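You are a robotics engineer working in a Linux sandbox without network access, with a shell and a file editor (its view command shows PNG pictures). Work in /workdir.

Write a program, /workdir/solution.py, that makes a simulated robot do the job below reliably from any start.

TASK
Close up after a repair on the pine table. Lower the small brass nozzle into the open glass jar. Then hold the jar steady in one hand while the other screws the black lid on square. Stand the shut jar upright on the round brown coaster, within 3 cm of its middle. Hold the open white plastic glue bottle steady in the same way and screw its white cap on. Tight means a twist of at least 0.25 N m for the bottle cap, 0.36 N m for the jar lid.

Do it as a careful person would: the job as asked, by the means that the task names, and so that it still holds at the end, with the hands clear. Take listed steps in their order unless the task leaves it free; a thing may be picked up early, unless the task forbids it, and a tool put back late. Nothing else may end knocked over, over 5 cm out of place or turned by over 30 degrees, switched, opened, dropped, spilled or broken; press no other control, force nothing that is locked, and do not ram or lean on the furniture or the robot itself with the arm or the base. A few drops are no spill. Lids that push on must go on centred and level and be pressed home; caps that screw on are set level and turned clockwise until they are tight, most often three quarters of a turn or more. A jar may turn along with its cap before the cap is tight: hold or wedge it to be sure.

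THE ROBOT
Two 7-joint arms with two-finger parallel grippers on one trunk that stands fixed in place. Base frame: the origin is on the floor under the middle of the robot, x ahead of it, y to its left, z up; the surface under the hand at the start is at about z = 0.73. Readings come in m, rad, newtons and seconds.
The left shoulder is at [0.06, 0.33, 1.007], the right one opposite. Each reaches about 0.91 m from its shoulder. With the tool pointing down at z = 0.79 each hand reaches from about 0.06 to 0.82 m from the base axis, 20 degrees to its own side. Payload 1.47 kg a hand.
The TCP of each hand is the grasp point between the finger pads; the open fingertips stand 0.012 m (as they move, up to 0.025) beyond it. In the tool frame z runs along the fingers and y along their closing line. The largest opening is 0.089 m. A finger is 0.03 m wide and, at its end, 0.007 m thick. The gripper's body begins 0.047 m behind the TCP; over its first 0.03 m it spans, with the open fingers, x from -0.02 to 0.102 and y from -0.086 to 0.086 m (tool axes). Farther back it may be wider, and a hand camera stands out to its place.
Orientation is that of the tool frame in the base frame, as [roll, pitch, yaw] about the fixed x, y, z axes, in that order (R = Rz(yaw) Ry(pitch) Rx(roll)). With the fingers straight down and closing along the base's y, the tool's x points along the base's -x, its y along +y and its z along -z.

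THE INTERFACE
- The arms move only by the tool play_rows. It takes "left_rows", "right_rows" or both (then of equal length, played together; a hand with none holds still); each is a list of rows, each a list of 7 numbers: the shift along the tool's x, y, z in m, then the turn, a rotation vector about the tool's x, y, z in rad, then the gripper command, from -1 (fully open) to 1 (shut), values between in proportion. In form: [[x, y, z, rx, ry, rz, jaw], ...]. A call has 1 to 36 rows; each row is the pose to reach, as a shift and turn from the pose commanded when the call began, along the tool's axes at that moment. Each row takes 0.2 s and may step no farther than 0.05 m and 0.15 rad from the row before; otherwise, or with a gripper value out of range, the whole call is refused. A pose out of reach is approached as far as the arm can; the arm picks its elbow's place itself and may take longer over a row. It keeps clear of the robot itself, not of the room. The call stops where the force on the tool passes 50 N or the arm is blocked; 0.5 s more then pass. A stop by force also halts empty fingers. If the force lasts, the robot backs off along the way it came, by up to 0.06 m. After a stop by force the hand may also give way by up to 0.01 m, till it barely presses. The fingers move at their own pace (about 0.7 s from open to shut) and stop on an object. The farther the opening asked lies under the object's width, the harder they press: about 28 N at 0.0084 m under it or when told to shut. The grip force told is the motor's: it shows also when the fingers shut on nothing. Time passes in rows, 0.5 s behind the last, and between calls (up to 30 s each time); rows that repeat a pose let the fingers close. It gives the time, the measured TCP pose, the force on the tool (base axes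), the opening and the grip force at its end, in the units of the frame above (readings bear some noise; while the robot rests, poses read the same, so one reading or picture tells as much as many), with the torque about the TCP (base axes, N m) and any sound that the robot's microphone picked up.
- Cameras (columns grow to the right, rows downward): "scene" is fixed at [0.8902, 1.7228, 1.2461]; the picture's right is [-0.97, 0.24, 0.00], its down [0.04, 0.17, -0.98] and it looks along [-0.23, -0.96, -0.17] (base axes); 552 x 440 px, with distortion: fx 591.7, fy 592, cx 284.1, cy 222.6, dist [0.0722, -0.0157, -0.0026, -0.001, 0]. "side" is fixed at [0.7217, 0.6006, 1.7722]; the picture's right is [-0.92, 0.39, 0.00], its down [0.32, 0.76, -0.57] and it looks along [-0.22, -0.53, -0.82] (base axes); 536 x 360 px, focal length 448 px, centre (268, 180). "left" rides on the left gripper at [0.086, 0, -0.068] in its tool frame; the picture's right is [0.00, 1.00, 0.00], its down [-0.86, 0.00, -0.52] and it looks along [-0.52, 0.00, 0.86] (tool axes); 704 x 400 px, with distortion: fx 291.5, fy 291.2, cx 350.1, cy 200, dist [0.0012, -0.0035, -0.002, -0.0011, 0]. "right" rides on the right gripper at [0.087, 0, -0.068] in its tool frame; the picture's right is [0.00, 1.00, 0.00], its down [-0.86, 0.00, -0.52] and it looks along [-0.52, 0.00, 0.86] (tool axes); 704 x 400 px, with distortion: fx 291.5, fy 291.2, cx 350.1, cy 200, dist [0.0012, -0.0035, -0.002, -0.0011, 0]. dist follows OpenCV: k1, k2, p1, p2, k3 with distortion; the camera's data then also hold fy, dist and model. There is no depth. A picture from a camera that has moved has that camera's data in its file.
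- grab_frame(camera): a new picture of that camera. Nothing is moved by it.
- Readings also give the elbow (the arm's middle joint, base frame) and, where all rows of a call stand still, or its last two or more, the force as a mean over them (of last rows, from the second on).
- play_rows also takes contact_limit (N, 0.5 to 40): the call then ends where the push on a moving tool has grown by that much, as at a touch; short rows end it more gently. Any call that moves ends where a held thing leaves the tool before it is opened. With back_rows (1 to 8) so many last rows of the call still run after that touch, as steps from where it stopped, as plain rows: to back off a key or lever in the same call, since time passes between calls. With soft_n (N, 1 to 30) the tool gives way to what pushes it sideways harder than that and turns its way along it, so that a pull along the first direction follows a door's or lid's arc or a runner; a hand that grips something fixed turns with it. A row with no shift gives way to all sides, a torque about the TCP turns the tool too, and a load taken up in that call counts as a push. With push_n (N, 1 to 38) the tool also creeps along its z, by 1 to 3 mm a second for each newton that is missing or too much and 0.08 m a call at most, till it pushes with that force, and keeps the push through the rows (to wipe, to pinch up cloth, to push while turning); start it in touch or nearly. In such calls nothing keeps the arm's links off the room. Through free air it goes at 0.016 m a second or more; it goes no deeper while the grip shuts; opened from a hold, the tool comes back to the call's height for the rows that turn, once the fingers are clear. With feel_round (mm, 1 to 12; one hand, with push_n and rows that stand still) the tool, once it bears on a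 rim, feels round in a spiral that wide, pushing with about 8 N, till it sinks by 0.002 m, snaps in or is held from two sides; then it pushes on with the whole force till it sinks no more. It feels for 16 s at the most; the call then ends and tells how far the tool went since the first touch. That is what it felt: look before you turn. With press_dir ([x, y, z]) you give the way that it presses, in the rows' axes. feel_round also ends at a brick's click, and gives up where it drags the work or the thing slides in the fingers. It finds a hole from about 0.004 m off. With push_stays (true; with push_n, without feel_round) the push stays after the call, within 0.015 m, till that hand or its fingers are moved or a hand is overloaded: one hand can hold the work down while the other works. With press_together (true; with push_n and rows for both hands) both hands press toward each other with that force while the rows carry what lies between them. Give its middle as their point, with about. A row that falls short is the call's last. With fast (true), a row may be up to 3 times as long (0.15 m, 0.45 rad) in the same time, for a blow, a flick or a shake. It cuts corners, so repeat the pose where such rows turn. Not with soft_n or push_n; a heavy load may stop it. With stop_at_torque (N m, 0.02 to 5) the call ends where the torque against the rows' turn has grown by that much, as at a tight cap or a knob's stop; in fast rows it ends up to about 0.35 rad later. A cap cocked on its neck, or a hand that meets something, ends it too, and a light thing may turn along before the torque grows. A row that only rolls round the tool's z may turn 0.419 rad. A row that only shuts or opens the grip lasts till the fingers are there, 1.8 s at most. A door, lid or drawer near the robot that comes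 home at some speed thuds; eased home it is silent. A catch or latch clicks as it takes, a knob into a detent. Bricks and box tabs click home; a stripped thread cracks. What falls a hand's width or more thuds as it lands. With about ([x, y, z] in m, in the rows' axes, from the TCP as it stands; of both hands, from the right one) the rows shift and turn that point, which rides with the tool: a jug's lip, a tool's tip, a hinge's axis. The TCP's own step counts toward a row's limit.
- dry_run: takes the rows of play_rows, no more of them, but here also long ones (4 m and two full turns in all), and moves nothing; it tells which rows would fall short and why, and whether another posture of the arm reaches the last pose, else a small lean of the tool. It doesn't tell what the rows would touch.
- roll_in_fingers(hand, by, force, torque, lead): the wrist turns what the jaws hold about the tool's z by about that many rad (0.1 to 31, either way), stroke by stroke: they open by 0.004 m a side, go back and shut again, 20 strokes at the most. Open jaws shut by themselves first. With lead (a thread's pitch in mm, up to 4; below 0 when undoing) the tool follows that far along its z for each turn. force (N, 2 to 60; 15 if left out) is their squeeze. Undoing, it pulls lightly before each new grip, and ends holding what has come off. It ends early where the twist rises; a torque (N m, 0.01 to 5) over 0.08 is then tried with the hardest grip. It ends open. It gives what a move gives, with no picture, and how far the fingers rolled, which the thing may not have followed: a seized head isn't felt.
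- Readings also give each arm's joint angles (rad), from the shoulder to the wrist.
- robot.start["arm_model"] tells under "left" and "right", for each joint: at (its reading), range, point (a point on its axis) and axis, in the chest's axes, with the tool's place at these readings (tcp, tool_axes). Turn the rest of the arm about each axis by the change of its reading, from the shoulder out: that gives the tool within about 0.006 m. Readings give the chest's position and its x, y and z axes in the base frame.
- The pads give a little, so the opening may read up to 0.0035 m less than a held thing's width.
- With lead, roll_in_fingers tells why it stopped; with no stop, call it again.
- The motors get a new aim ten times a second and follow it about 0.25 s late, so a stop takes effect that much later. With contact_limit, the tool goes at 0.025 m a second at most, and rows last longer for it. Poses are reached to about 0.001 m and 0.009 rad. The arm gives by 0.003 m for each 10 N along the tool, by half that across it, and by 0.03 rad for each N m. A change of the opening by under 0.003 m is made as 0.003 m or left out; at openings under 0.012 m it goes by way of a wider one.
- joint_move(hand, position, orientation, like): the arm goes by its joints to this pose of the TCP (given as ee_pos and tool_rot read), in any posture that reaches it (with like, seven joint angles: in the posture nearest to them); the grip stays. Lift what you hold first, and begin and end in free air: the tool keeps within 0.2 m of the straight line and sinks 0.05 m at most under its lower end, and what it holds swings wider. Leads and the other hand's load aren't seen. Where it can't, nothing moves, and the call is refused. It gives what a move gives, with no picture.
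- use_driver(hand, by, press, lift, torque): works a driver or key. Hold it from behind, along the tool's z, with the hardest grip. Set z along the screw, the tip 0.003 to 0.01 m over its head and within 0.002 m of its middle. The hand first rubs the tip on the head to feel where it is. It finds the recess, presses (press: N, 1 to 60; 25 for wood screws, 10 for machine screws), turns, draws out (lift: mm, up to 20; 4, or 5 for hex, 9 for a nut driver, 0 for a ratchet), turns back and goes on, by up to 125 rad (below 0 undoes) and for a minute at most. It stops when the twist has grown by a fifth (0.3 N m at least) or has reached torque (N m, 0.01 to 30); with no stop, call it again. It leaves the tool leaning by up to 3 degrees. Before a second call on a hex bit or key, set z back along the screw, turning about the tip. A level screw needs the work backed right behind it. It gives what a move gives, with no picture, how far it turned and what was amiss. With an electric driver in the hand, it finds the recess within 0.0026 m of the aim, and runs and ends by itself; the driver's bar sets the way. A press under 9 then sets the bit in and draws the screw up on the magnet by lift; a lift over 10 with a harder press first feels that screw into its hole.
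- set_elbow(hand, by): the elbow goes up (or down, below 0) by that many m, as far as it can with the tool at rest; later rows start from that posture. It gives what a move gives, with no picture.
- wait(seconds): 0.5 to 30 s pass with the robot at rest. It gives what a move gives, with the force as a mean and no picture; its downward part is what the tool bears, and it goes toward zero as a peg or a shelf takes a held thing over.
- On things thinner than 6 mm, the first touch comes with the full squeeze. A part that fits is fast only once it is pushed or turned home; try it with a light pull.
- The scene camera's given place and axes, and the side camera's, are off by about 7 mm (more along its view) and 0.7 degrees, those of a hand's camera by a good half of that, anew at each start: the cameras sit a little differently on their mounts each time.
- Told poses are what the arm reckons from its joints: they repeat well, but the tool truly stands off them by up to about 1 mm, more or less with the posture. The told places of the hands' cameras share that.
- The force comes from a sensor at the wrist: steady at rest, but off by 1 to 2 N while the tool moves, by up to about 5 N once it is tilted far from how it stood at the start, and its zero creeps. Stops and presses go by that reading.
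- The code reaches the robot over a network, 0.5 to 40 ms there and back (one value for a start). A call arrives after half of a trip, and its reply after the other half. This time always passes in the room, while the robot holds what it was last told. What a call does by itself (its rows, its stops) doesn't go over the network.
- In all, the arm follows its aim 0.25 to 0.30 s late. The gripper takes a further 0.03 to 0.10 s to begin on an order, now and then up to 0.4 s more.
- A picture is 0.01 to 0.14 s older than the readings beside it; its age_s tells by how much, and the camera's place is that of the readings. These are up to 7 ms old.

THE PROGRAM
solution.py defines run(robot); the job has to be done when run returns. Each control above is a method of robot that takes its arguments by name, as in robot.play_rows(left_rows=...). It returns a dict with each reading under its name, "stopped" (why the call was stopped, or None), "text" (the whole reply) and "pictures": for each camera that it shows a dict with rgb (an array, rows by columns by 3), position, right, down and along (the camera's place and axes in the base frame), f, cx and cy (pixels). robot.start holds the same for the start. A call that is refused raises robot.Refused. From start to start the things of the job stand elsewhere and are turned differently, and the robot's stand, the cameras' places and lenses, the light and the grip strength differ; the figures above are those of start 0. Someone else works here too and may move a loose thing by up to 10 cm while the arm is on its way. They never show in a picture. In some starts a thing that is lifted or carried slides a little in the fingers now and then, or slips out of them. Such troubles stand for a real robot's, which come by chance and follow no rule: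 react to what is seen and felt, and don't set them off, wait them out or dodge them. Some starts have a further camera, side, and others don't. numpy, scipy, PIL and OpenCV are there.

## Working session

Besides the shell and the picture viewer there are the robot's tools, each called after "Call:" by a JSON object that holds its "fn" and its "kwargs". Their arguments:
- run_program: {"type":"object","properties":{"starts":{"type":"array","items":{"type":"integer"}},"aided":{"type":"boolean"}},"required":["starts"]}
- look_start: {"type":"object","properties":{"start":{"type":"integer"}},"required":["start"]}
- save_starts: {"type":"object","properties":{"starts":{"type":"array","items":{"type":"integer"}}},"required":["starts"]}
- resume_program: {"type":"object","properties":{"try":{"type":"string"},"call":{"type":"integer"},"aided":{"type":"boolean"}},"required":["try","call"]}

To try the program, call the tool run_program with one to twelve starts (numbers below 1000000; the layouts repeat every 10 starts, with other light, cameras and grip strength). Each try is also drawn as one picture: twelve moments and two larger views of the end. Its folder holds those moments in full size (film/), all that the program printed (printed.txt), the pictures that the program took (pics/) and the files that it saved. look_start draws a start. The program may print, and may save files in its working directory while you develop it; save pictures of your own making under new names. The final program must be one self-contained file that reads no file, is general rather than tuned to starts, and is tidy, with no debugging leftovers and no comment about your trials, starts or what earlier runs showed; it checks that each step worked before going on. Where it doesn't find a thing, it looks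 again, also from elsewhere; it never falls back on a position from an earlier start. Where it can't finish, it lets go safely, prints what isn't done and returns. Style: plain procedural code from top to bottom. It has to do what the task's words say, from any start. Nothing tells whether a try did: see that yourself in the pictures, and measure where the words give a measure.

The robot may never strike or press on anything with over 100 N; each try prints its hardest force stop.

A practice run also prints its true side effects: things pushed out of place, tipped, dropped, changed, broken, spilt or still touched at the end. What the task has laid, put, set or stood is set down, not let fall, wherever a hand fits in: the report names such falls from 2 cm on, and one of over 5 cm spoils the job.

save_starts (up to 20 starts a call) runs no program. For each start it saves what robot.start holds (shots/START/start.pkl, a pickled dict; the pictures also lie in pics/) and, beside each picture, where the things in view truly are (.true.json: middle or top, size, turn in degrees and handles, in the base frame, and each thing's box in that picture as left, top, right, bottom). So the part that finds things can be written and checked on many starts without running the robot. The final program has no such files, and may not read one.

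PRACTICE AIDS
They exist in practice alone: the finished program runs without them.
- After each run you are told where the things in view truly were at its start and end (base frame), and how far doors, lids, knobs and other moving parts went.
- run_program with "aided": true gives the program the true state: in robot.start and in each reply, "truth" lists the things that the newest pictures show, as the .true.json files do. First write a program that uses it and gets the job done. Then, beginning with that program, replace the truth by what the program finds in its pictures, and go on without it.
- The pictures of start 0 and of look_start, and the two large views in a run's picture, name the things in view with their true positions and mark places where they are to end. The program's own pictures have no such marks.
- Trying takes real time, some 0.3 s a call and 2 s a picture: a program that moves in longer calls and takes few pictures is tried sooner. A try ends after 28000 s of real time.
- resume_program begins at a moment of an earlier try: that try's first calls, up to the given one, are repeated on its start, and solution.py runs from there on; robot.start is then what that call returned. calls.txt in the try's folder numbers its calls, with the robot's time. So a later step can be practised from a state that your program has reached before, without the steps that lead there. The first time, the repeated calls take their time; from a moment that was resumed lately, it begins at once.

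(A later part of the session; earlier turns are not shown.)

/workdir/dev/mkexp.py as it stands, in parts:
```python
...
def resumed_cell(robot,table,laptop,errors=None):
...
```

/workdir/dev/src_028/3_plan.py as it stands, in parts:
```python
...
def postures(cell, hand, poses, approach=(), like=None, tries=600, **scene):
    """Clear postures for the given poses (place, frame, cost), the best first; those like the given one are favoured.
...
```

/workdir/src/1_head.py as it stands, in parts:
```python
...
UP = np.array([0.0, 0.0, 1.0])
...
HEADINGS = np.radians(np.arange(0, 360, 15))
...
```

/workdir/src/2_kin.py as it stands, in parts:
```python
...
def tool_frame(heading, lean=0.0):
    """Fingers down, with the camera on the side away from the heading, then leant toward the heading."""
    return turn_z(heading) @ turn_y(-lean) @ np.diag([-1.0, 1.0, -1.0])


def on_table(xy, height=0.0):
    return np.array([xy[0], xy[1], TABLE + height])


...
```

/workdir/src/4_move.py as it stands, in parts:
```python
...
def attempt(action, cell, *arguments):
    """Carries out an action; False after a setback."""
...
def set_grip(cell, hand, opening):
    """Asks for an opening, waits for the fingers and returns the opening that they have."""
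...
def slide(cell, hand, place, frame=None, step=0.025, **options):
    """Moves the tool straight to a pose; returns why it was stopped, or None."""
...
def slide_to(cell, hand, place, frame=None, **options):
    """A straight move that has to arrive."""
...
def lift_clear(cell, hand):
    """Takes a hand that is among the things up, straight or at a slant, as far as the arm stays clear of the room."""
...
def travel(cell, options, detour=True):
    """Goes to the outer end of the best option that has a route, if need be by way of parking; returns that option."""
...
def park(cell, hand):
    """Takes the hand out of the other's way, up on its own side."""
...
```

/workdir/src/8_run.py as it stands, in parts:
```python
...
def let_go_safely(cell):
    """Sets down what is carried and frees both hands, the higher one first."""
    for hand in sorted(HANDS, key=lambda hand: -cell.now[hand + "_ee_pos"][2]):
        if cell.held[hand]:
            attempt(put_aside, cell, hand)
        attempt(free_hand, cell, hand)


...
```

```bash
cd /workdir && cat src/5_talk.py src/6_handle.py
```

```text
# ---------------------------------------------------------------- looking

# Places from the table's middle to look down on, with the hand and the heading that suit them.
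SURVEY = [("left", (-0.17, 0.2), 0), ("right", (0.12, -0.27), 180), ("right", (-0.17, -0.2), 0),
          ("left", (0.02, 0.28), 180), ("right", (-0.12, -0.05), 90), ("left", (-0.2, 0.05), -90),
          ("right", (-0.05, -0.3), -90), ("left", (-0.22, 0.3), 90)]


def make_room_model(table, edges, laptop, sides):
    """All that the arms keep away from, as boxes (middle, axes, half sizes) placed by the table and the laptop."""
    room = SimpleNamespace(table=(table, edges, TABLE_HALF),
                           laptop=(laptop, sides, LAPTOP_HALF + (0.002, 0.002, 0.011)),
                           corner=(table + edges @ (0.34, 0.36, 0), edges, np.array([0.2, 0.25, 0])),
                           screen=(laptop + sides @ (0.157, 0, 0.135), sides @ turn_y(0.23),
                                   np.array([0.008, 0.185, 0.135])))
    wall = (table + edges @ (0, -0.964, 0), edges, np.array([2, 0.5, 2]))
    back = (table + edges @ (0.86, 0, 0), edges, np.array([0.5, 2, 2]))
    case = (table + edges @ (0.335, -0.15, 0), edges, np.array([0.035, 0.11, 0.05]))
    lamp = (table + edges @ (0.405, 0.43, 0), edges, np.array([0.2, 0.25, 0.45]))
    platform = (np.array([-0.04, 0, 0.64]), np.eye(3), np.array([0.2, 0.45, 0.1]))
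    mast = (np.array([-0.06, 0, 1.2]), np.eye(3), np.array([0.12, 0.09, 0.6]))
    room.boxes = [room.laptop, room.screen, wall, back, case, lamp, platform, mast]
    return room


def find_room(cell, views):
    views = [uncluttered(view, "table") for view in views]
    hints = (next(best_places(views, kind, on_table((0.6, 0)), 0.24, 0.012, TURNS[kind], 0.015))
             for kind in ("table", "laptop"))
    table, laptop = (sharpen(views, hint, 0.012) for hint in hints)
    cell.room = make_room_model(table.foot, turn_z(table.turn), laptop.foot, turn_z(laptop.turn))


def make_eye(cell, hand):
    picture, (here, tool) = cell.now["pictures"][hand], pose_of(cell, hand)
    return SimpleNamespace(place=(picture["position"] - here) @ tool, view=picture["along"] @ tool, error=np.zeros(6))


def take_aim(cell, hand, spot, distance, heading, lean):
    """Takes the hand's camera to this far from a spot, as nearly at the heading and the lean as may be."""
    eye = cell.eyes[hand]
    frames = [(tool_frame(heading + turn, lean + tilt), 2.5 * abs(turn) + 4 * tilt)
              for turn in HEADINGS[::2] - math.pi for tilt in (0, 0.27, 0.54) if lean + tilt < 0.1]
    poses = [(spot - frame @ (eye.place + distance * eye.view), frame, cost) for frame, cost in frames]
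    options = postures(cell, hand, poses, like=at_ease(cell, hand), tries=300)
    if (not options or options[0].cost > 4) and cell.grips[OTHER[hand]] > 0:
        park(cell, OTHER[hand])
        options = postures(cell, hand, poses, like=at_ease(cell, hand), tries=300)
    travel(cell, options)


def is_sure(found, margin=0.0):
    return found.share > 0.5 and found.score > (0.4 if "nozzle" in found.kind else 0.5) + margin


def kinds_of(cell):
    """The things that may stand about by now, the most distinct first, each with the ways it may look."""
    kinds = {name: [name] for name in ("lid", "jar", "bottle", "coaster", "cap")}
    if "jar" not in cell.shut:
        kinds["nozzle"] = ["nozzle", "lying nozzle"]
    for name in cell.shut:
        kinds[name] = ["shut " + name]
        del kinds[VESSELS[name].closure]
    return kinds


def sort_out(cell, views):
    """Finds the things anew in views of the whole table."""
    before, cell.things, middle = cell.things, {}, cell.room.table[0]
    for name in list(cell.shut):
        closure = VESSELS[name].closure
        if closure not in cell.done and is_sure(find(cell, views, [closure], middle, 0.45), 0.1):
            del cell.shut[name]
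    for name, kinds in kinds_of(cell).items():
        found = find(cell, views, kinds, middle, 0.45)
        if name in before and name in cell.shut:
            unmoved = find(cell, views, kinds, on_table(before[name].foot), 0.02)
            found = unmoved if is_sure(unmoved) and unmoved.score > found.score - 0.15 else found
        if found.kind == "shut jar" and not is_sure(found, 0.15):
            lying = find(cell, views, ["lying jar"], middle, 0.45)
            found = lying if lying.score > found.score else found
        if is_sure(found):
            cell.things[name] = found
    jar, coaster = cell.things.get("jar"), cell.things.get("coaster")
    if jar and coaster and math.dist(jar.foot, coaster.foot) < 0.055:
        cell.things["jar"] = find(cell, views, [jar.kind], jar.foot + COASTER_TOP * UP, 0.016)


def survey(cell):
    """Looks over the table for all loose things, and from further places where some are missing."""
    views = []
    for hand in HANDS:
        if cell.grips[hand] < FULL_OPENING:
            set_grip(cell, hand, FULL_OPENING)
    if cell.things:
        attempt(park_both, cell)
    for hand, spot, heading in SURVEY:
        middle, axes, _ = cell.room.table
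        take_aim(cell, hand, middle + axes[:, :2] @ spot, 0.42, math.radians(heading), -0.54)
        views.append(take_view(cell, hand))
        if len(views) == 3 and not cell.calibrated:
            find_room(cell, cell.first_views + views)
        if len(views) >= 3:
            sort_out(cell, views)
            if set(kinds_of(cell)) <= set(cell.things) | cell.done or not open_steps(cell):
                break
    for hand in HANDS:
        marks = [name for name in ("jar", "lid", "cap")
                 if name in cell.things and math.dist(cell.things[name].foot[:2], cell.arms[hand].points[0, :2]) < 0.68]
        if marks and hand not in cell.calibrated:
            attempt(calibrate, cell, hand, marks[0], [view for view in views if view.camera == hand])


def look_at(cell, hand, name):
    """Measures a thing with the hand's camera, and others that have moved; returns the view if it shows the thing."""
    view, shown = take_view(cell, hand), False
    for key, thing in cell.things.items():
        found = find(cell, [view], [thing.kind], thing.foot, 0.016)
        if not is_sure(found, 0.05):
            elsewhere = find(cell, [view], [thing.kind], thing.foot, 0.12)
            if elsewhere.score > found.score + 0.1 and is_sure(elsewhere, 0.0 if key == name else 0.1):
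                found = elsewhere
        if is_sure(found, -0.15) if key == name else is_sure(found, 0.1) and math.dist(found.foot, thing.foot) > 0.02:
            cell.things[key], shown = found, shown or key == name
    return view if shown else None


def look_around(cell, hand, name):
    """Looks for a thing from higher up and from several sides."""
    for heading in HEADINGS[::8]:
        take_aim(cell, hand, cell.things[name].foot, 0.38, heading, 0.0)
        if look_at(cell, hand, name):
            return
    raise Setback(f"the {name} is no longer to be seen")


def circle_views(cell, hand, name):
    """Close views of a thing from three sides, begun anew where it moves in between."""
    views, heading = [], math.atan2(*-pose_of(cell, hand)[1][1::-1, 0])
    for _ in range(9):
        thing = cell.things[name]
        level = level_of(thing.kind)
        take_aim(cell, hand, thing.foot + level * UP, 0.26 - 0.7 * level, heading + 2.1 * len(views), 0.0)
        view = look_at(cell, hand, name)
        if not view:
            look_around(cell, hand, name)
        views = views + [view] if view and math.dist(cell.things[name].foot, thing.foot) < 0.025 else []
        if len(views) == 3:
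            return views
    raise Setback(f"the {name} could not be seen from all sides")


def forward_error(view, found):
    """How much farther along its view a camera sits than told, going by how large a thing looks."""
    errors, view, scores = np.linspace(-0.02, 0.02, 21), uncluttered(view, found.kind), []
    for error in errors:
        aim(view, error * np.eye(6)[2])
        scores.append(next(best_places([view], found.kind, found.foot, 0.007, 0.0005, [0], 0.0012)).score)
    return np.average(errors, weights=np.maximum(0, np.array(scores) - max(scores) + 0.1))


def calibrate(cell, hand, mark, far_views):
    """Finds how the hand's camera sits on its mount, as what makes its views agree on where the things are."""
    views = circle_views(cell, hand, mark) + far_views
    ahead = np.median([forward_error(view, cell.things[mark]) for view in views[:3]])
    guess = np.concatenate([ahead * np.eye(6)[2]] + [thing.foot[:2] for thing in cell.things.values()])
    doubts = np.repeat([0.0025, 0.005, 0.05], [3, 3, len(guess) - 6])
    sightings = []
    for count, view in enumerate(views):
        aim(view, guess[:6])
        for k, (name, thing) in enumerate(cell.things.items()):
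            found = find(cell, [view], [thing.kind], thing.foot, 0.02)
            point = found.foot + level_of(found.kind) * UP
            if is_sure(found, 0.05) and found.share > 0.85 and name != "coaster":
                spread = 0.0015 if name == mark and count < 3 else 0.005
                sightings.append((view, k, point[2], np.array(pixels(view, point)[:2]), spread * view.focal[0]))

    def misfits(unknowns):
        places = unknowns[6:].reshape(-1, 2)
        for view in views:
            aim(view, unknowns[:6])
        misses = [(pixels(view, np.append(places[k], level))[:2] - seen) / spread
                  for view, k, level, seen, spread in sightings]
        return np.concatenate([(unknowns - guess) / doubts] + misses)

    fit = least_squares(misfits, guess, loss="soft_l1", x_scale=0.001)
    cell.eyes[hand].error = fit.x[:6]
    for thing, place in zip(cell.things.values(), fit.x[6:].reshape(-1, 2)):
        thing.foot = np.append(place, thing.foot[2])
    cell.calibrated.append(hand)


# ---------------------------------------------------------------- taking and placing

FROM_ABOVE = [(0, 0.05), (0.11, 0.09)]
FROM_BESIDE = [(0, 0.04), (0.04, 0.05)]
SIDE_LEAN = math.radians(-85)


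def wide(name):
    """The opening with which the fingers go round a thing."""
    return float(np.clip(WIDTHS[name] + 0.022, 0.044, FULL_OPENING))


def pinch(name, foot, frame, height=None):
    """Where the TCP goes to take a small thing; a leaning finger takes it with its lower corner."""
    slope = frame[2, 0]
    corner = foot + ((height or PINCH_HEIGHTS[name]) + 0.004 * abs(slope)) * UP
    return corner + 0.012 * np.clip(4 * slope, -1, 1) * frame[:, 0] - fingertip(WIDTHS[name]) * frame[:, 2]


def clasp(foot, height, frame):
    """Where the TCP goes to take a vessel from the side."""
    return foot + height * UP - 0.008 * frame[:, 2]


def load_of(thing, place, frame):
    """A thing as balls in the frame of the tool that takes it from this pose."""
    balls, bottom, lying = [], 0.0, LYING.get(thing.kind)
    for radius, top in SHAPES[lying[0] if lying else thing.kind]:
        size = min(radius, (top - bottom) / 2, 0.012)
        for height in np.linspace(bottom + size, top - size, math.ceil((top - bottom) / 0.022)):
            for heading in HEADINGS[::3]:
                centre = turn_z(heading) @ (radius - size, 0, height)
                centre = turn_z(thing.turn) @ laid_down(thing.kind, centre) if lying else centre
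                balls.append([*(thing.foot + centre - place) @ frame, size, LOAD])
        bottom = top
    return np.array(balls)


def hands_for(place):
    return HANDS if place[1] > 0.08 else HANDS[::-1]


def free_spots(cell, near):
    """A few places on the bare table with room for a hand, as (foot, cost)."""
    x, y = np.meshgrid(np.arange(0.28, 0.62, 0.02), np.arange(-0.44, 0.45, 0.02))
    spots = np.stack([x.ravel(), y.ravel(), np.full(x.size, TABLE)], 1)
    room = footing(cell, spots) + 0.06
    for hand in HANDS:
        if not cell.held[hand]:
            (centres,), radii, _ = robot_balls(cell, hand, joints_of(cell, hand))
            room = np.minimum(room, ball_gaps(spots + 0.1 * UP, 0, centres, radii))
    for box in cell.room.boxes:
        room = np.minimum(room, box_gaps(spots + 0.1 * UP, *box))
    for thing in cell.things.values():
        room = np.minimum(room, np.linalg.norm(spots - thing.foot, axis=1) - SHAPES[thing.kind][0][0])
    costs = 5 * np.linalg.norm((spots - near)[:, :2], axis=1) + 60 * np.maximum(0, 0.13 - room)
    chosen = []
    for k in np.argsort(costs):
        if len(chosen) < 4 and all(math.dist(spots[k], foot) > 0.05 for foot, _ in chosen):
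            chosen.append((spots[k], costs[k]))
    return chosen


def come_down(cell, name, option, doubted):
    """Goes in along the approach and looks at each stop; False where things are not where the plan had them."""
    planned = {key: thing.foot for key, thing in cell.things.items()}
    stops = option.stops
    hidden = cell.held[option.hand] in ("lid", "cap") or (cell.held[option.hand] and option.frame[2, 2] > -0.9)
    for k in (2,) if hidden else (2, 1):
        if k == 1 and touch_down(cell, option.hand, option.stops[k], option.frame) > 0.004:
            raise Setback(f"the {option.hand} hand met something on its way down to the {name}")
        lost = not look_at(cell, option.hand, name) and doubted
        if lost or any(math.dist(cell.things[key].foot, foot) > 0.007 for key, foot in planned.items()):
            slide(cell, option.hand, option.stops[-1], option.frame)
            if lost:
                look_around(cell, option.hand, name)
            return False
        option.stops = stops + cell.things[name].foot - planned[name]
    return True


def reach(cell, name, planner, *arguments):
    """Brings a hand to the last stop before a thing, planning anew while that is found elsewhere.

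    A thing that doesn't show from the approach is trusted to be in its place once it has been seen there from
    elsewhere, or while the other hand holds it. Returns the option taken, or None where the planner has none.
    """
    for count in range(5):
        options = planner(cell, name, *arguments)
        if not options:
            return None
        option = travel(cell, options)
        if not cell.held[option.hand]:
            set_grip(cell, option.hand, wide(name))
        if come_down(cell, name, option, count < 2 and (name not in VESSELS or cell.grips[OTHER[option.hand]] > 0)):
            slide_to(cell, option.hand, option.stops[1], option.frame, contact_limit=8)
            settle(cell, option.hand, option.stops[1], option.frame)
            return option
    raise Setback(f"the {name} was found somewhere else at every look")


def grasp(cell, name, option):
    if touch_down(cell, option.hand, option.stops[0], option.frame) > 0.003:
        raise Setback(f"the {option.hand} hand met something on its way round the {name}")
    settle(cell, option.hand, option.stops[0], option.frame)
    squeeze(cell, option.hand, name)


def squeeze(cell, hand, name):
    width = set_grip(cell, hand, 0.0)
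    if not -0.0045 < width - WIDTHS[name] < (0.012 if name == "nozzle" else 0.004):
        raise Setback(f"the {hand} hand shut to {width:.3f} m, which is not the {name}'s width")


def take(cell, name, option):
    grasp(cell, name, option)
    pick_up(cell, name, cell.things.pop(name), option)


def pick_up(cell, name, thing, option):
    cell.held[option.hand], cell.levels[option.hand] = name, option.frame
    cell.loads[option.hand] = load_of(thing, option.stops[0], option.frame)
    slide_to(cell, option.hand, option.stops[1], option.frame)


def let_go(cell, hand, opening):
    cell.held[hand], cell.loads[hand] = None, NO_LOAD
    return set_grip(cell, hand, opening)


def back_out(cell, option):
    for stop in option.stops[1:]:
        slide_to(cell, option.hand, stop, option.frame)


def best_pair(cell, name, picks, puts, stop):
    """As a list, the best pick with a way to one of the puts, from and to this stop of their approaches."""
    pairs = [(pick.cost + put.cost + 2 * swing(pick.joints[stop], put.joints[stop]), pick, put)
             for pick in picks for put in puts]
    tried = []
    for cost, pick, put in sorted(pairs, key=lambda pair: pair[0])[:200]:
        ends = np.array([pick.joints[stop], put.joints[stop]])
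        if len(tried) < 10 and all(swing(ends, other).max() > 0.4 for other in tried):
            tried.append(ends)
            load = load_of(cell.things[name], pick.stops[0], pick.frame)
            pick.route = carry_route(without(cell, name), pick.hand, *ends, load, WIDTHS[name], 10)
            if pick.route:
                pick.put, pick.cost = put, cost
                return [pick]
    return []


def grip_sets(name, thing):
    """Sets of grips (place, frame, cost), the squarest first, each with the hand's pose (offset, frame) at setting down.

    A lying jar is set down upright, and all else the same way up as it was taken.
    """
    turn = turn_z(thing.turn)
    for lean in np.radians((-85, -65, -45) if name in VESSELS else (0, -20, 20, -35, 35, -50)):
        frames = [tool_frame(heading, lean) for heading in HEADINGS]
        if thing.kind == "lying nozzle":
            for frame in frames[::12]:
                offset = pinch(name, np.array([-0.014, 0, 0]), frame, 0.002)
                yield [(thing.foot + turn @ offset, turn @ frame, 0)], (offset, frame)
            continue
        offsets = [clasp(0, VESSELS[name].holds[0], frame) if name in VESSELS else pinch(name, 0, frame) for frame in frames]
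        if thing.kind == "lying jar":
            grips = [(thing.foot + turn @ laid_down(thing.kind, offsets[k]), turn @ turn_y(LYING[thing.kind][1]) @ frames[k],
                      abs(k - 12)) for k in (11, 12, 13)]
        else:
            grips = [(thing.foot + offset, frame, 0) for offset, frame in zip(offsets, frames)]
        yield grips, (offsets[0], frames[0])


def shifting_options(cell, name, goals, onto=None):
    """A way to take a thing and to set it down at one of the goals (foot, cost)."""
    thing = cell.things[name]
    approach = FROM_BESIDE if name in VESSELS and thing.kind not in LYING else FROM_ABOVE
    for hand in hands_for(goals[0][0] if onto else thing.foot):
        park(cell, OTHER[hand])
        for grips, (offset, frame) in grip_sets(name, thing):
            picks = postures(cell, hand, grips, approach, tries=50 * len(grips) + 100, opening=wide(name), target=name)
            poses = [(foot + turn_z(heading) @ offset, turn_z(heading) @ frame, cost)
                     for foot, cost in goals for heading in HEADINGS]
            scene = {"opening": WIDTHS[name] + 0.012, "load": load_of(thing, *grips[0][:2]), "target": onto or name}
            puts = picks and postures(without(cell, name), hand, poses, [approach[0], (0, 0.07)], picks[0].joints[0],
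                                      tries=2000, **scene)
            options = best_pair(cell, name, picks, puts, 1)
            if options:
                return options
    return []


def set_down(cell, name, put):
    settle(cell, put.hand, put.stops[1], put.frame)
    if not -0.011 < touch_down(cell, put.hand, put.stops[0], put.frame, 0.013) < 0.02:
        raise Setback(f"the {name} did not touch down where it should")
    let_go(cell, put.hand, cell.now[put.hand + "_opening"] + 0.012)


def shift(cell, name, goals, onto=None):
    """Takes a thing and sets it down at one of the goals."""
    thing = cell.things[name]
    pick = reach(cell, name, shifting_options, goals, onto)
    if pick is None:
        raise Setback(f"no way was found to carry the {name}")
    take(cell, name, pick)
    if not pass_through(cell, pick.hand, pick.route):
        raise Setback(f"the {pick.hand} arm could not follow its way with the {name}")
    set_down(cell, name, pick.put)
    cell.things[name] = changed(thing, foot=goals[pick.put.index // len(HEADINGS)][0],
                                kind=thing.kind.replace("lying jar", "shut jar"))
    back_out(cell, pick.put)


def put_aside(cell, hand):
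    """Sets what the hand holds down on the nearest free spot, the same way up as it was taken."""
    if clearance(cell, hand, joints_of(cell, hand))[0] < 0:
        lift_clear(cell, hand)
    name, load, tool = cell.held[hand], cell.loads[hand], cell.levels[hand]
    balls = load[:, :3] @ tool.T
    sole = np.append(balls[:, :2].mean(0), (balls[:, 2] - load[:, 3]).min())
    poses = [(foot - turn_z(heading) @ sole, turn_z(heading) @ tool, cost)
             for foot, cost in free_spots(cell, pose_of(cell, hand)[0]) for heading in HEADINGS]
    put = travel(cell, postures(cell, hand, poses, [(0, 0.05)], target=name))
    set_down(cell, name, put)
    back_out(cell, put)


def make_room(cell, name):
    """Frees a thing that no hand can take: moves a vessel that stands close by, or else the thing itself."""
    foot = cell.things[name].foot
    close = [key for key in VESSELS if key in cell.things and 0 < math.dist(cell.things[key].foot, foot) < 0.11]
    for key in [name] + close:
        goals = free_spots(without(cell, key), on_table((0.42, 0.0)))
        if key in close or shifting_options(cell, key, goals):
            return shift(cell, key, goals)
    raise Setback(f"no way was found to take the {name}")
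```

```bash
cd /workdir && cat src/7_task.py src/8_run.py; cat dev/log.py; cat dev/l.sh
```

```text
# ---------------------------------------------------------------- the nozzle

NOZZLE_DEPTH = 0.006  # with the nozzle between them, only the fingers' thin ends fit into the jar's mouth
# Grips on a lying nozzle's base: the hand's heading and lean, how far behind the nozzle's middle it grips,
# and how far it then tips the nozzle (degrees).
BASE_GRIPS = [(180, -45, 0.017, 45), (180, -60, 0.014, 60), (0, 0, 0.025, 70), (0, 35, 0.020, 35)]


def nozzle_grips(nozzle):
    """Sets of grips (place, frame, cost), each with the hand's pose at the jar's mouth (offset, frame).

    A standing nozzle is taken by its stem. A lying one is taken by its base, and goes in tip first.
    """
    if nozzle.kind == "nozzle":
        yield ([(pinch("nozzle", nozzle.foot, tool_frame(heading)), tool_frame(heading), 0) for heading in HEADINGS],
               ((fingertip(WIDTHS["nozzle"]) - NOZZLE_DEPTH) * UP, tool_frame(0)))
        return
    for heading, lean, behind, tip in BASE_GRIPS:
        frame, tipping = tool_frame(math.radians(heading), math.radians(lean)), turn_y(math.radians(tip))
        place = pinch("nozzle", np.array([-behind, 0, 0]), frame, 0.002)
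        offset = tipping @ (place - (-0.003, 0, 0.009))
        offset[2] = 0.015 * abs((tipping @ frame)[2, 0]) - fingertip(WIDTHS["nozzle"]) * (tipping @ frame)[2, 2]
        turn = turn_z(nozzle.turn)
        yield [(nozzle.foot + turn @ place, turn @ frame, 0)], (offset, tipping @ frame)


def mouth_options(cell, name, hand, hang, like=None):
    """Ways to hang the nozzle into the jar's mouth."""
    mouth = cell.things[name].foot + VESSELS[name].rim * UP
    poses = [(mouth + turn_z(heading) @ hang[0], turn_z(heading) @ hang[1], 0) for heading in HEADINGS]
    return postures(cell, hand, poses, [(0, 0.048), (0.11, 0.035)], like, opening=0.03, target=name)


def nozzle_options(cell, name):
    """A way to take the nozzle with a hand that then reaches the jar's mouth."""
    for hand in hands_for((cell.things[name].foot + cell.things["jar"].foot) / 2):
        park(cell, OTHER[hand])
        for grips, hang in nozzle_grips(cell.things[name]):
            picks = postures(cell, hand, grips, FROM_ABOVE, at_ease(cell, hand), opening=wide(name), target=name)
            mouths = picks and mouth_options(without(cell, name), "jar", hand, hang, picks[0].joints[-1])
            for pick in best_pair(cell, name, picks, mouths, -1):
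                pick.hang = hang
                return [pick]
    return []


def lower_nozzle(cell):
    pick = reach(cell, "nozzle", nozzle_options)
    if pick is None:
        make_room(cell, "nozzle")
        return
    take(cell, "nozzle", pick)
    back_out(cell, pick)
    mouth = reach(cell, "jar", mouth_options, pick.hand, pick.hang, pick.put.joints[-1])
    if mouth is None:
        raise Setback("the jar's mouth cannot be reached")
    if touch_down(cell, pick.hand, mouth.stops[0], mouth.frame) > NOZZLE_DEPTH + 0.002:
        raise Setback("the nozzle did not go into the jar's mouth")
    for extra in (0.005, 0.009):
        let_go(cell, pick.hand, cell.now[pick.hand + "_opening"] + extra)
        if set_grip(cell, pick.hand, 0.0) < 0.003:
            break
    else:
        raise Setback("the nozzle did not leave the fingers")
    cell.done.add("nozzle")
    back_out(cell, mouth)


# ---------------------------------------------------------------- screwing

LONGEST_STROKE = 2.1
LEAST_TURN = 2.4  # a closure that binds before it has turned this far sits cocked
TWIST_RESERVE = 1.35


def turn_options(cell, name, hand, like=None):
    """Ways to screw a closure onto a vessel from above, each with the longest clockwise stroke that is clear."""
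    arm, vessel = cell.arms[hand], VESSELS[name]
    seat = cell.things[name].foot + vessel.seat * UP
    poses = [(pinch(vessel.closure, seat, tool_frame(heading)), tool_frame(heading), 0) for heading in HEADINGS]
    scene = {"opening": WIDTHS[vessel.closure] + 0.01, "target": name}
    options = postures(cell, hand, poses, [(0, 0.015), (0, 0.06)], like, **scene)[:40]
    if not options:
        return []
    joints, places, frames = map(np.array, zip(*((o.joints[0], o.stops[0], o.frame) for o in options)))
    track, good = follow(arm, joints, places, turn_z(-LONGEST_STROKE) @ frames)
    flat = track.reshape(-1, 7)
    clear = (clearance(cell, hand, flat, **scene) > WORK_GAP + 0.002) & (strain(arm, flat) < 1.6)
    strokes = LONGEST_STROKE * np.cumprod(good & clear.reshape(good.shape), axis=1).mean(1)
    for option, stroke in zip(options, strokes):
        option.stroke, option.cost = stroke, option.cost + 5 / max(stroke, 0.1)
    return sorted((option for option in options if option.stroke > 0.5), key=lambda option: option.cost)


def fetch_options(cell, closure, name, hand, plan=None):
    """A way to take a closure from straight above and carry it level to its vessel, if possible as planned before."""
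    foot, scene = cell.things[closure].foot, {"opening": wide(closure), "target": closure}
    turns = turn_options(without(cell, closure), name, hand, plan and plan.put.joints[0])
    poses = [(pinch(closure, foot, tool_frame(heading)), tool_frame(heading), 0) for heading in HEADINGS]
    picks = turns and postures(cell, hand, poses, FROM_ABOVE, (plan or turns[0]).joints[0], **scene)
    options = best_pair(cell, closure, picks, turns, -1)
    if not options and plan and math.dist(plan.stops[0, :2], foot[:2]) < 0.01:
        plan.stops[:, :2] += foot[:2] - plan.stops[0, :2]
        return [plan] if clearance(cell, hand, plan.joints, **scene).min() > 0 else []
    return options


def hold_options(cell, name):
    """Ways to hold a vessel from the side that leave the other hand room to fetch the closure and to screw it on."""
    vessel, foot = VESSELS[name], cell.things[name].foot
    park_both(cell)
    frames = [tool_frame(heading, SIDE_LEAN) for heading in HEADINGS]
    poses = [(clasp(foot, height, frame), frame, 0) for height in vessel.holds for frame in frames]
    holds = [hold for hand in HANDS for hold in postures(cell, hand, poses, FROM_BESIDE, tries=1500,
                                                         opening=wide(name), target=name)]
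    options = []
    for hold in sorted(holds, key=lambda hold: hold.cost)[:30]:
        holding, other = as_if(cell, hold.hand, hold.joints[0], WIDTHS[name]), OTHER[hold.hand]
        if vessel.closure in cell.things:
            plans = fetch_options(holding, vessel.closure, name, other)
        else:
            plans = turn_options(holding, name, other)
        if plans:
            hold.plan, hold.cost = plans[0], hold.cost + plans[0].cost
            options.append(hold)
        if len(options) == 4:
            break
    best = min(options, key=lambda hold: hold.cost, default=None)
    return sorted((hold for hold in options if hold.hand == best.hand), key=lambda hold: hold.cost)


def rearrange(cell, name):
    """Puts a vessel's closure where it is in neither hand's way, or else stands the vessel somewhere more open."""
    closure = VESSELS[name].closure
    rest = without(cell, closure)
    holds = hold_options(rest, name) if closure in cell.things else []
    if holds:
        side = (0, 0.1 if holds[0].hand == "right" else -0.1, 0)
        goals = free_spots(as_if(rest, holds[0].hand, holds[0].joints[0], wide(name)), cell.things[name].foot + side)
        if shifting_options(cell, closure, goals):
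            shift(cell, closure, goals)
        else:
            make_room(cell, closure)
    else:
        shift(cell, name, free_spots(without(cell, name), on_table((0.42, 0.0))))


def set_on(cell, name, turn):
    """Lowers the closure until it bears and presses lightly; where it isn't at its seat then, feels for the neck."""
    hand, seat = turn.hand, turn.stops[0]
    touch_down(cell, hand, seat, turn.frame, 0.009)
    play(cell, hand, np.zeros((8, 6)), push_n=8)
    if not -0.002 < pose_of(cell, hand)[0][2] - seat[2] < 0.003:
        play(cell, hand, np.zeros((8, 6)), push_n=6, feel_round=6)
    here = pose_of(cell, hand)[0]
    if here[2] > seat[2] + 0.006:
        raise Setback(f"the {VESSELS[name].closure} stayed {here[2] - seat[2]:.3f} m above its seat")
    turn.stops[:, :2] = here[:2]
    cell.things[name].kind, cell.shut[name] = "shut " + name, 0.0


def height_over_seat(cell, closure, turn):
    """Lets go of the closure and touches its top with shut fingers, since it may have slid while it was held."""
    hand, width = turn.hand, WIDTHS[closure]
    top = turn.stops[0] + (SHAPES[closure][0][1] - PINCH_HEIGHTS[closure] + fingertip(0) - fingertip(width)) * UP
    let_go(cell, hand, width + 0.01)
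    slide(cell, hand, top + 0.016 * UP, turn.frame)
    set_grip(cell, hand, 0.0)
    height = touch_down(cell, hand, top, turn.frame, 0.004)
    slide(cell, hand, top + (height + 0.005) * UP, turn.frame)
    set_grip(cell, hand, width + 0.01)
    if touch_down(cell, hand, turn.stops[0], turn.frame) > 0.004:
        raise Setback(f"the {hand} hand met something on its way round the {closure}")
    return height


def roll_rows(angle):
    return [(0, 0, 0, 0, 0, part * angle) for part in np.linspace(0, 1, math.ceil(abs(angle) / 0.12) + 1)[1:]]


def regrip(cell, closure, turn, angle=0.0):
    """Opens, goes to this angle of the stroke and grips again; returns the twist read with open fingers."""
    frame = turn.frame @ turn_z(angle)
    let_go(cell, turn.hand, WIDTHS[closure] + 0.01)
    slide(cell, turn.hand, pose_of(cell, turn.hand)[0], frame)
    settle(cell, turn.hand, turn.stops[0], frame)
    zero = cell.now[turn.hand + "_ft_torque"][2]
    squeeze(cell, turn.hand, closure)
    return zero


def screw(cell, name, turn):
    """Turns the closure clockwise stroke by stroke, and in small steps once it resists, until it is tight."""
    hand, vessel = turn.hand, VESSELS[name]
    done, careful = turn.stroke, 0
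    while cell.shut[name] < 20:
        if done > turn.stroke - 0.08:
            zero, done = regrip(cell, vessel.closure, turn), 0.0
        angle = 0.05 if careful else turn.stroke - done
        rows = roll_rows(angle)
        reply = play(cell, hand, rows + rows[-1:]) if careful else play(cell, hand, rows, push_n=4, stop_at_torque=0.14)
        turned = Rotation.from_matrix(turn.frame.T @ pose_of(cell, hand)[1]).as_rotvec()[2] - done
        cell.shut[name], twist = cell.shut[name] + turned, reply[hand + "_ft_torque"][2] - zero
        done = done + turned if reply["stopped"] or turned > angle - 0.1 else turn.stroke
        careful = 4 if reply["stopped"] or twist > 0.12 else max(0, careful - 1)
        if twist > TWIST_RESERVE * vessel.twist:
            return
    raise Setback(f"the {vessel.closure} did not get tight")


def take_off(cell, name, turn):
    """Undoes a closure by more than it was turned, and lifts it off its vessel."""
    vessel, thing = VESSELS[name], cell.things[name]
    for _ in range(math.ceil(1.5 * cell.shut[name] / turn.stroke)):
        regrip(cell, vessel.closure, turn, turn.stroke)
        play(cell, turn.hand, roll_rows(-turn.stroke))
    regrip(cell, vessel.closure, turn)
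    pick_up(cell, vessel.closure, SimpleNamespace(kind=vessel.closure, foot=thing.foot + vessel.seat * UP), turn)
    thing.kind = name
    del cell.shut[name]
    back_out(cell, turn)


def close_up(cell, name):
    closure = VESSELS[name].closure
    hold = reach(cell, name, hold_options)
    if hold is None:
        rearrange(cell, name)
        return
    grasp(cell, name, hold)
    hand, plan = OTHER[hold.hand], hold.plan
    if name not in cell.shut:
        pick = reach(cell, closure, fetch_options, name, hand, plan)
        if pick is None:
            raise Setback(f"the {closure} cannot be fetched")
        take(cell, closure, pick)
        back_out(cell, pick)
        plan = pick.put
    turn = reach(cell, name, turn_options, hand, plan.joints[0])
    if turn is None:
        raise Setback(f"the {name}'s neck cannot be reached")
    if name not in cell.shut:
        set_on(cell, name, turn)
    if height_over_seat(cell, closure, turn) < 0.003:
        screw(cell, name, turn)
    if cell.shut[name] < LEAST_TURN:
        take_off(cell, name, turn)
        raise Setback(f"the {closure} went on cocked")
    cell.done.add(closure)
    let_go(cell, hand, WIDTHS[closure] + 0.01)
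    back_out(cell, turn)
    park(cell, hand)
    let_go(cell, hold.hand, wide(name))
    back_out(cell, hold)


# ---------------------------------------------------------------- the coaster

def stand_up(cell):
    """Stands a jar that has fallen over on a free spot."""
    foot = cell.things["jar"].foot
    goals = [goal for near in (foot, on_table((0.42, 0.0))) for goal in free_spots(without(cell, "jar"), near)]
    shift(cell, "jar", goals)


def stand_on_coaster(cell):
    middle = cell.things["coaster"].foot + COASTER_TOP * UP
    goals = [(middle, 0)] + [(middle + turn_z(heading) @ (0.012, 0, 0), 1.5) for heading in HEADINGS[::4]]
    shift(cell, "jar", goals, "coaster")


# ---------------------------------------------------------------- the job

MOST_ROUNDS = 16


def free_hand(cell, hand):
    """Lowers what the hand still holds to where it rests, opens the fingers and lifts the hand."""
    if cell.held[hand]:
        here, tool = pose_of(cell, hand)
        cell.held[hand] = None
        touch_down(cell, hand, on_table(here, 0.02), tool)
    if cell.now[hand + "_gripper_force"] > 10:
        let_go(cell, hand, min(FULL_OPENING, cell.now[hand + "_opening"] + 0.012))
    lift_clear(cell, hand)


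def let_go_safely(cell):
    """Sets down what is carried and frees both hands, the higher one first."""
    for hand in sorted(HANDS, key=lambda hand: -cell.now[hand + "_ee_pos"][2]):
        if cell.held[hand]:
            attempt(put_aside, cell, hand)
        attempt(free_hand, cell, hand)


def open_steps(cell):
    """The steps that are left, each with its words, the things that it needs, its function and its arguments."""
    jar, coaster = cell.things.get("jar"), cell.things.get("coaster")
    placed = jar and coaster and math.dist(jar.foot[:2], coaster.foot[:2]) < 0.022
    loose = set(kinds_of(cell))
    steps = [("nozzle" in cell.things or "nozzle" not in cell.done,
              "lower the nozzle into the jar", {"nozzle", "jar"}, lower_nozzle),
             ("lid" not in cell.done, "screw the lid on the jar", {"jar", "lid"} & loose, close_up, "jar"),
             (jar and jar.kind in LYING, "stand the fallen jar up", {"jar"}, stand_up),
             (not placed, "stand the jar on the coaster", {"jar", "coaster"}, stand_on_coaster),
             ("cap" not in cell.done, "screw the cap on the bottle", {"bottle", "cap"} & loose, close_up, "bottle")]
    return [step for is_open, *step in steps if is_open]


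def next_step(cell):
    """Looks at how things stand, and takes the first step that is left."""
    nozzle, jar = cell.things.get("nozzle"), cell.things.get("jar")
    survey(cell)
    if nozzle and jar and math.dist(nozzle.foot, jar.foot) < 0.03 and "nozzle" not in cell.things:
        cell.done.add("nozzle")  # it left the fingers over the jar's mouth and is nowhere on the table
    cell.steps = open_steps(cell)
    if cell.steps:
        words, needs, step, *arguments = cell.steps[0]
        missing = needs - set(cell.things)
        for name, vessel in VESSELS.items():
            if vessel.closure in missing:  # it may sit on its vessel, which a touch will tell
                cell.shut[name] = 0.0
        if missing:
            raise Setback("the " + " and the ".join(sorted(missing)) + " could not be found")
        print(f"Next: {words}.")
        step(cell, *arguments)


def make_cell(robot):
    """All that is known of the robot, the room, the things and the job."""
    cell = SimpleNamespace(robot=robot, now=dict(robot.start), random=np.random.default_rng(1),
                           arms={hand: make_arm(robot.start, hand) for hand in HANDS},
                           grips=dict.fromkeys(HANDS, FULL_OPENING), loads=dict.fromkeys(HANDS, NO_LOAD),
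                           held=dict.fromkeys(HANDS), levels={}, parked=dict.fromkeys(HANDS), calibrated=[],
                           things={}, shut={}, done=set())
    cell.eyes = {hand: make_eye(cell, hand) for hand in HANDS}
    cell.first_views = [make_view(cell, camera, picture)
                        for camera, picture in cell.now["pictures"].items() if camera != "scene"]
    cell.steps = open_steps(cell)
    find_room(cell, cell.first_views)
    return cell


def run(robot):
    cell = make_cell(robot)
    for _ in range(MOST_ROUNDS):
        if not attempt(next_step, cell):
            let_go_safely(cell)
        if not cell.steps:
            break
    attempt(park_both, cell)
    for words, *_ in open_steps(cell):
        print(f"Not done: {words}.")


def _wrap():
    import pickle, time
    NAMES={'spray nozzle':'nozzle','jar of fittings':'jar','coaster':'coaster','wood glue bottle':'bottle','bottle cap':'cap','jar lid':'lid'}
    SHOTS=[]; TRUTH={}; TAG=['']
    g=globals(); depth=[0]
    def tr(r):
        t={NAMES[t['name']]:t for t in r.get('truth',[]) if t['name'] in NAMES}
        for n in t:
            if n in TRUTH and (math.dist(t[n]['centre'],TRUTH[n]['centre'])>0.004 or abs(t[n]['tilt']-TRUTH[n]['tilt'])>4): print('      TRUE',n,TRUTH[n]['centre'],'->',t[n]['centre'],'tilt',t[n]['tilt'])
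        TRUTH.update(t); return t
    def told(cell,names):
        out=[]
        for n in names:
            f=cell.things.get(n)
            if f is None: out.append(n+' MISSING'); continue
            e=f' err {((f.foot[:2]-TRUTH[n]["centre"][:2])*1000).round(1)}' if n in TRUTH else ''
            out.append(f'{f.kind} {f.foot.round(4)[:2]} s{f.score:.2f}/{f.share:.1f}{e}')
        return '; '.join(out)
    def take_view(cell,camera):
        r=cell.robot.grab_frame(camera=camera); seen=list(tr(r))
        SHOTS.append(dict(tag=TAG[0],cam=camera,pic=r['pictures'][camera],truth=dict(TRUTH),seen=seen,held=dict(cell.held),loads=dict(cell.loads),error=cell.eyes[camera].error.copy(),room=vars(cell.room),
                          things={n:dict(vars(t)) for n,t in cell.things.items()},state={k:v for k,v in cell.now.items() if k not in('pictures','truth','arm_model','text')}))
        return make_view(cell,camera,r['pictures'][camera])
    g['take_view']=take_view
    def wrap(name):
        f=g[name]
        def w(cell,*a,**k):
            tag=' '.join(str(x) if isinstance(x,str) else getattr(x,'__name__','') for x in a).strip()
            t=time.process_time(); depth[0]+=1
            if name in('survey','look_at'): TAG[0]=a[1] if a else name
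            before={n:t.foot for n,t in cell.things.items()}
            try:
                r=f(cell,*a,**k)
                return r
            except Setback as e:
                r='!!'; raise
            finally:
                depth[0]-=1; h=next((x for x in a if isinstance(x,str) and x in HANDS),None) or next((x.hand for x in a if hasattr(x,'hand')),None); n=cell.now
                x=locals().get('r'); x=round(float(x),4) if isinstance(x,(float,np.floating)) else x if isinstance(x,(str,bool)) else len(x) if isinstance(x,list) else 'None' if x is None and name=='look_at' else ''
                more=f" p={n[h+'_ee_pos']} F={n[h+'_contact_force']} Tz={n[h+'_ft_torque'][2]} o={n[h+'_opening']} {(n['stopped'] or '')[:70]}" if h else ''
                if name=='look_at': more=f' #{len(SHOTS)-1} '+told(cell,[a[1]]+[m for m in before if m!=a[1] and math.dist(before[m],cell.things[m].foot)>0])
                if name=='sort_out': more=f' #{len(SHOTS)-1} '+told(cell,kinds_of(cell))
                if name=='calibrate': more=f' {(cell.eyes[h].error*1000).round(1)} '+told(cell,kinds_of(cell))
                if name=='find_room': more=f' table {cell.room.table[0].round(3)[:2]} laptop {cell.room.laptop[0].round(3)[:2]}'
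                print(f"[{n['time']:.0f}] {' '*depth[0]}{name} {tag} -> {x} cpu {time.process_time()-t:.1f}{more}")
        w.__name__=name; g[name]=w
    for n in 'find_room survey sort_out look_at look_around calibrate reach grasp take set_down set_on regrip screw back_out touch_down squeeze let_go hold_options shifting_options nozzle_options put_aside fetch_options height_over_seat lift_clear make_room rearrange take_off'.split(): wrap(n)
    p=g['play']
    def play(cell,hand,steps,**o):
        q0=joints_of(cell,hand); r=p(cell,hand,steps,**o); last=np.array(steps[-1],float)
        if abs(last[5])>0.04 or 'push_n' in o:
            print(f"[{r['time']:.0f}]      turn {last[5]:.2f} {o} z={r[hand+'_ee_pos'][2]} yaw={r[hand+'_tool_rot'][2]} F={r[hand+'_contact_force']} T={r[hand+'_ft_torque']} To={r[OTHER[hand]+'_ft_torque'][2]} {(r['stopped'] or '')[:80]}")
        odd={k:v for k,v in r.items() if 'heard' in k or 'reach' in k or 'short' in k or 'felt' in k or 'feel' in k or 'sound' in k}
        if odd: print('      ',odd)
        if 'feel_round' in o: print('      FEEL',[l for l in r['text'].split(chr(10)) if 'first touch' in l or l.startswith('stopped')])
        return r
    g['play']=play
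    nt=g['note']
    def note(cell,reply):
        for l in reply['text'].split(chr(10)):
            if 'leant' in l or 'hardest press' in l: print('   LEANT',reply['time'],l[:200],reply['left_joint angles'],reply['right_joint angles'])
        return nt(cell,reply)
    g['note']=note
    pt=g['pass_through']
    def pass_through(cell,hand,route):
        for q in route:
            q0=joints_of(cell,hand); t=cell.now['time']
            try: ok=pt(cell,hand,[q])
            except Setback: print(f"[{cell.now['time']:.0f}]   JM SETBACK",hand,'to',cell.now[hand+'_ee_pos'],cell.now['stopped'],'from',q0.round(3).tolist(),'to',q.round(3).tolist(),'got',cell.now[hand+'_joint angles']); raise
            if not ok:
                print('   JM FAIL',hand,'from',q0.round(3).tolist(),'to',q.round(3).tolist(),'got',cell.now[hand+'_joint angles'],'other',cell.now[OTHER[hand]+'_joint angles'],'gap',clearance(cell,hand,between(q0,q)).min().round(3)); return False
            off=np.abs(joints_of(cell,hand)-q).max(); dt=cell.now['time']-t
            print(f"[{cell.now['time']:.0f}]        jm {hand} move {np.abs(q-q0).max():.2f} off {off:.2f} dt {dt:.1f} p={cell.now[hand+'_ee_pos']}",*( ['from',q0.round(3).tolist(),'to',q.round(3).tolist(),'got',cell.now[hand+'_joint angles']] if off>0.1 else []))
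        return True
    g['pass_through']=pass_through
    run0=g['run']
    def run(robot):
        import io,sys
        out=sys.stdout; buf=sys.stdout=io.StringIO(); tr(robot.start)
        class Spy:
            def __getattr__(s,k): return getattr(real,k)
            def joint_move(s,**k):
                try: return real.joint_move(**k)
                except real.Refused as e: print('   REFUSED',e); raise
        real=robot; robot=Spy()
        try: run0(robot)
        finally:
            pickle.dump(SHOTS,open('shots.pkl','wb')); sys.stdout=out; open('log.txt','w').write(buf.getvalue())
            print('\n'.join(l[:200] for l in buf.getvalue().split('\n') if l.startswith(('Setback','Not done')) or ' screw ' in l[:16] or ' height_over_seat' in l or 'LEANT' in l))
    g['run']=run
_wrap()
#!/bin/bash
grep -v " jm " /workdir/runs/$1/log.txt | grep -v "${2:-      turn\|let_go\|back_out\|squeeze\|touch_down\|regrip\|reach \|survey }" | cut -c1-${3:-300}
```

```bash
cd /workdir && sed -n 200,215p runs/028_start105/calls.txt | cut -c1-200; cat runs/029_start105/log.txt | cut -c1-260 | head -60
```

```text
200 314.1 s play_rows
201 314.8 s play_rows
202 315.7 s play_rows
203 317.2 s play_rows
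204 318.2 s play_rows
205 318.8 s joint_move
206 320.1 s play_rows
207 324.3 s play_rows
208 326.0 s play_rows
209 328.1 s joint_move
210 329.7 s joint_move
211 332.6 s joint_move
212 332.6 s grab_frame
213 335.5 s joint_move
214 336.9 s joint_move
215 336.9 s grab_frame
[330]  lift_clear left ->  cpu 0.0 p=[0.3002, 0.4496, 1.0401] F=[0.1, 0.0, -0.3] Tz=0.01 o=0.0889 
[332]        jm left move 0.75 off 0.00 dt 1.7 p=[0.3002, 0.4496, 1.0402]
[332]  lift_clear right ->  cpu 0.0 p=[0.3726, -0.0594, 0.9187] F=[-3.3, -0.4, 0.3] Tz=0.5 o=0.0889 
[336]        jm right move 2.91 off 0.02 dt 4.2 p=[0.3027, -0.2862, 1.039]
[337]        jm right move 0.61 off 0.04 dt 1.4 p=[0.3002, -0.3101, 1.0397]
[337]  lift_clear left ->  cpu 0.0 p=[0.3003, 0.4496, 1.0402] F=[0.2, 0.2, -0.3] Tz=0.01 o=0.0889 
[340]        jm left move 1.89 off 0.08 dt 2.9 p=[0.4199, 0.1834, 1.048]
[340]  lift_clear right ->  cpu 0.0 p=[0.3002, -0.3098, 1.0397] F=[0.1, 0.2, 0.0] Tz=-0.01 o=0.0889 
[342]        jm right move 1.01 off 0.04 dt 2.1 p=[0.6339, -0.2857, 1.0474]
[342]  lift_clear right ->  cpu 0.0 p=[0.6339, -0.2857, 1.0474] F=[-0.1, 0.0, 0.8] Tz=0.0 o=0.0889 
[344]        jm right move 0.55 off 0.03 dt 1.7 p=[0.5372, -0.1805, 1.0859]
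[347]        jm right move 2.16 off 0.13 dt 3.1 p=[0.4149, -0.2347, 1.0471] from [-0.279, -0.323, 0.646, 2.157, -0.271, 0.806, -0.405] to [0.412, -0.022, -0.35, 1.84, 0.288, 1.776, -2.561] got [0.286, -0.023, -0.227, 1.843, 0.291, 1.773, -2.564]
[347]  sort_out  ->  cpu 2.1 #2 shut jar [ 0.376  -0.0671] s0.86/2.0 err [ 0.  -0.1]; bottle [0.3958 0.2348] s0.77/1.3 err [0.8 1.8]; coaster [ 0.6892 -0.3406] s0.77/1.3 err [-1.8  0.4]; cap [0.2902 0.3508] s0.69/1.0 err [0.2 1.8]
[347] survey  ->  cpu 2.9
Next: stand the jar on the coaster.
[347]   lift_clear left ->  cpu 0.0 p=[0.4204, 0.1839, 1.0475] F=[-0.3, -0.3, -0.7] Tz=-0.01 o=0.0889 
[352]        jm left move 1.86 off 0.01 dt 5.1 p=[0.3002, 0.4504, 1.0395]
[352]  shifting_options jar  coaster -> 1 cpu 1.3
[352]  lift_clear right ->  cpu 0.0 p=[0.4146, -0.2348, 1.0472] F=[0.2, 0.0, -0.1] Tz=0.01 o=0.0889 
[360]        jm right move 4.63 off 0.06 dt 7.2 p=[0.4312, -0.1839, 0.9451]
[362]        jm right move 0.73 off 0.00 dt 2.3 p=[0.3521, -0.0263, 0.8802]
[363]  look_at right jar ->  cpu 0.1 #3 shut jar [ 0.3762 -0.0671] s0.76/1.0 err [ 0.2 -0.1]
[368]  touch_down right -> 0.0002 cpu 0.0 p=[0.3718, -0.0599, 0.8299] F=[-3.1, -0.3, 1.0] Tz=0.44 o=0.0889 
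[368]  look_at right jar ->  cpu 0.1 #4 shut jar [ 0.376  -0.0677] s0.73/1.0 err [-0.  -0.7]
[369] reach jar shifting_options  coaster ->  cpu 1.6
[373]   touch_down right -> -0.0001 cpu 0.0 p=[0.3727, -0.0606, 0.7896] F=[-3.2, -0.6, 0.8] Tz=0.49 o=0.0889 
[377]   squeeze right jar ->  cpu 0.0 p=[0.3715, -0.06, 0.7898] F=[-2.9, -0.1, 0.8] Tz=0.43 o=0.0656 
[377]  grasp jar ->  cpu 0.0 p=[0.3715, -0.06, 0.7898] F=[-2.9, -0.1, 0.8] Tz=0.43 o=0.0656 
[378] take jar ->  cpu 0.0 p=[0.372, -0.0614, 0.8298] F=[-2.9, -0.8, -1.9] Tz=0.45 o=0.0656 
[379]        jm right move 0.37 off 0.01 dt 1.3 p=[0.3938, -0.157, 0.8338]
[380]        jm right move 0.30 off 0.01 dt 1.1 p=[0.4144, -0.253, 0.8372]
[381]        jm right move 0.25 off 0.00 dt 1.0 p=[0.5048, -0.2845, 0.8372]
[382]        jm right move 0.19 off 0.01 dt 1.0 p=[0.5998, -0.3098, 0.8376]
[383]        jm right move 0.28 off 0.01 dt 1.1 p=[0.6956, -0.3352, 0.8364]
[389]  touch_down right -> 0.0013 cpu 0.0 p=[0.6956, -0.335, 0.799] F=[-2.9, -0.9, -1.8] Tz=0.41 o=0.0651 stopped in row 7 (right hand): the force on the tool changed by as muc
[390]  let_go right -> 0.0768 cpu 0.0 p=[0.6952, -0.3352, 0.799] F=[-2.9, -0.6, 0.8] Tz=0.39 o=0.0768 
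[390] set_down jar ->  cpu 0.0 p=[0.6952, -0.3352, 0.799] F=[-2.9, -0.6, 0.8] Tz=0.39 o=0.0768 
[392] back_out  ->  cpu 0.0 p=[0.6954, -0.3348, 0.9078] F=[-2.6, -1.0, 1.0] Tz=0.39 o=0.0768 
```

```bash
cd /workdir && cat > /tmp/body.py <<'EOF'
def run(robot):
    cell=resumed_cell(robot,(0.552,-0.016),(0.605,-0.035),{'left':[-3.1,2.2,0.3,1.3,3.7,-1.5],'right':[2.2,0.2,2.3,-0.8,3.6,-5.9]})
    cell.shut={'jar':4.5}; cell.done={'nozzle','lid'}
    cell.things={n:SimpleNamespace(kind=k,foot=on_table(p),turn=0.0) for n,k,p in (('jar','shut jar',(0.376,-0.067)),('bottle','bottle',(0.396,0.235)),('cap','cap',(0.291,0.350)))}
    hand='right'; d=np.array([0.2,-1,0]); d=d/np.linalg.norm(d)
    lift_clear(cell,hand); park(cell,hand); set_grip(cell,hand,0.02)
    jar=cell.things['jar']
    poses=[(jar.foot-0.06*d+0.117*UP,tool_frame(h),0) for h in HEADINGS]
    opt=travel(cell,postures(cell,hand,poses,[(0,0.09)],target='jar',opening=0.02))
    slide_to(cell,hand,opt.stops[0],opt.frame)
    slide(cell,hand,opt.stops[0]+0.075*d,opt.frame,step=0.004)
    slide(cell,hand,opt.stops[1]+0.075*d,opt.frame)
    for _ in range(5):
        if not attempt(next_step, cell):
            let_go_safely(cell)
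        if cell.steps and 'bottle' in cell.steps[0][0]: break
        if 'jar' in cell.things and 'coaster' in cell.things and math.dist(cell.things['jar'].foot[:2],cell.things['coaster'].foot[:2])<0.02: break
    attempt(park_both,cell)
EOF
python dev/mkexp.py /tmp/body.py
```

```text
(no output)
```

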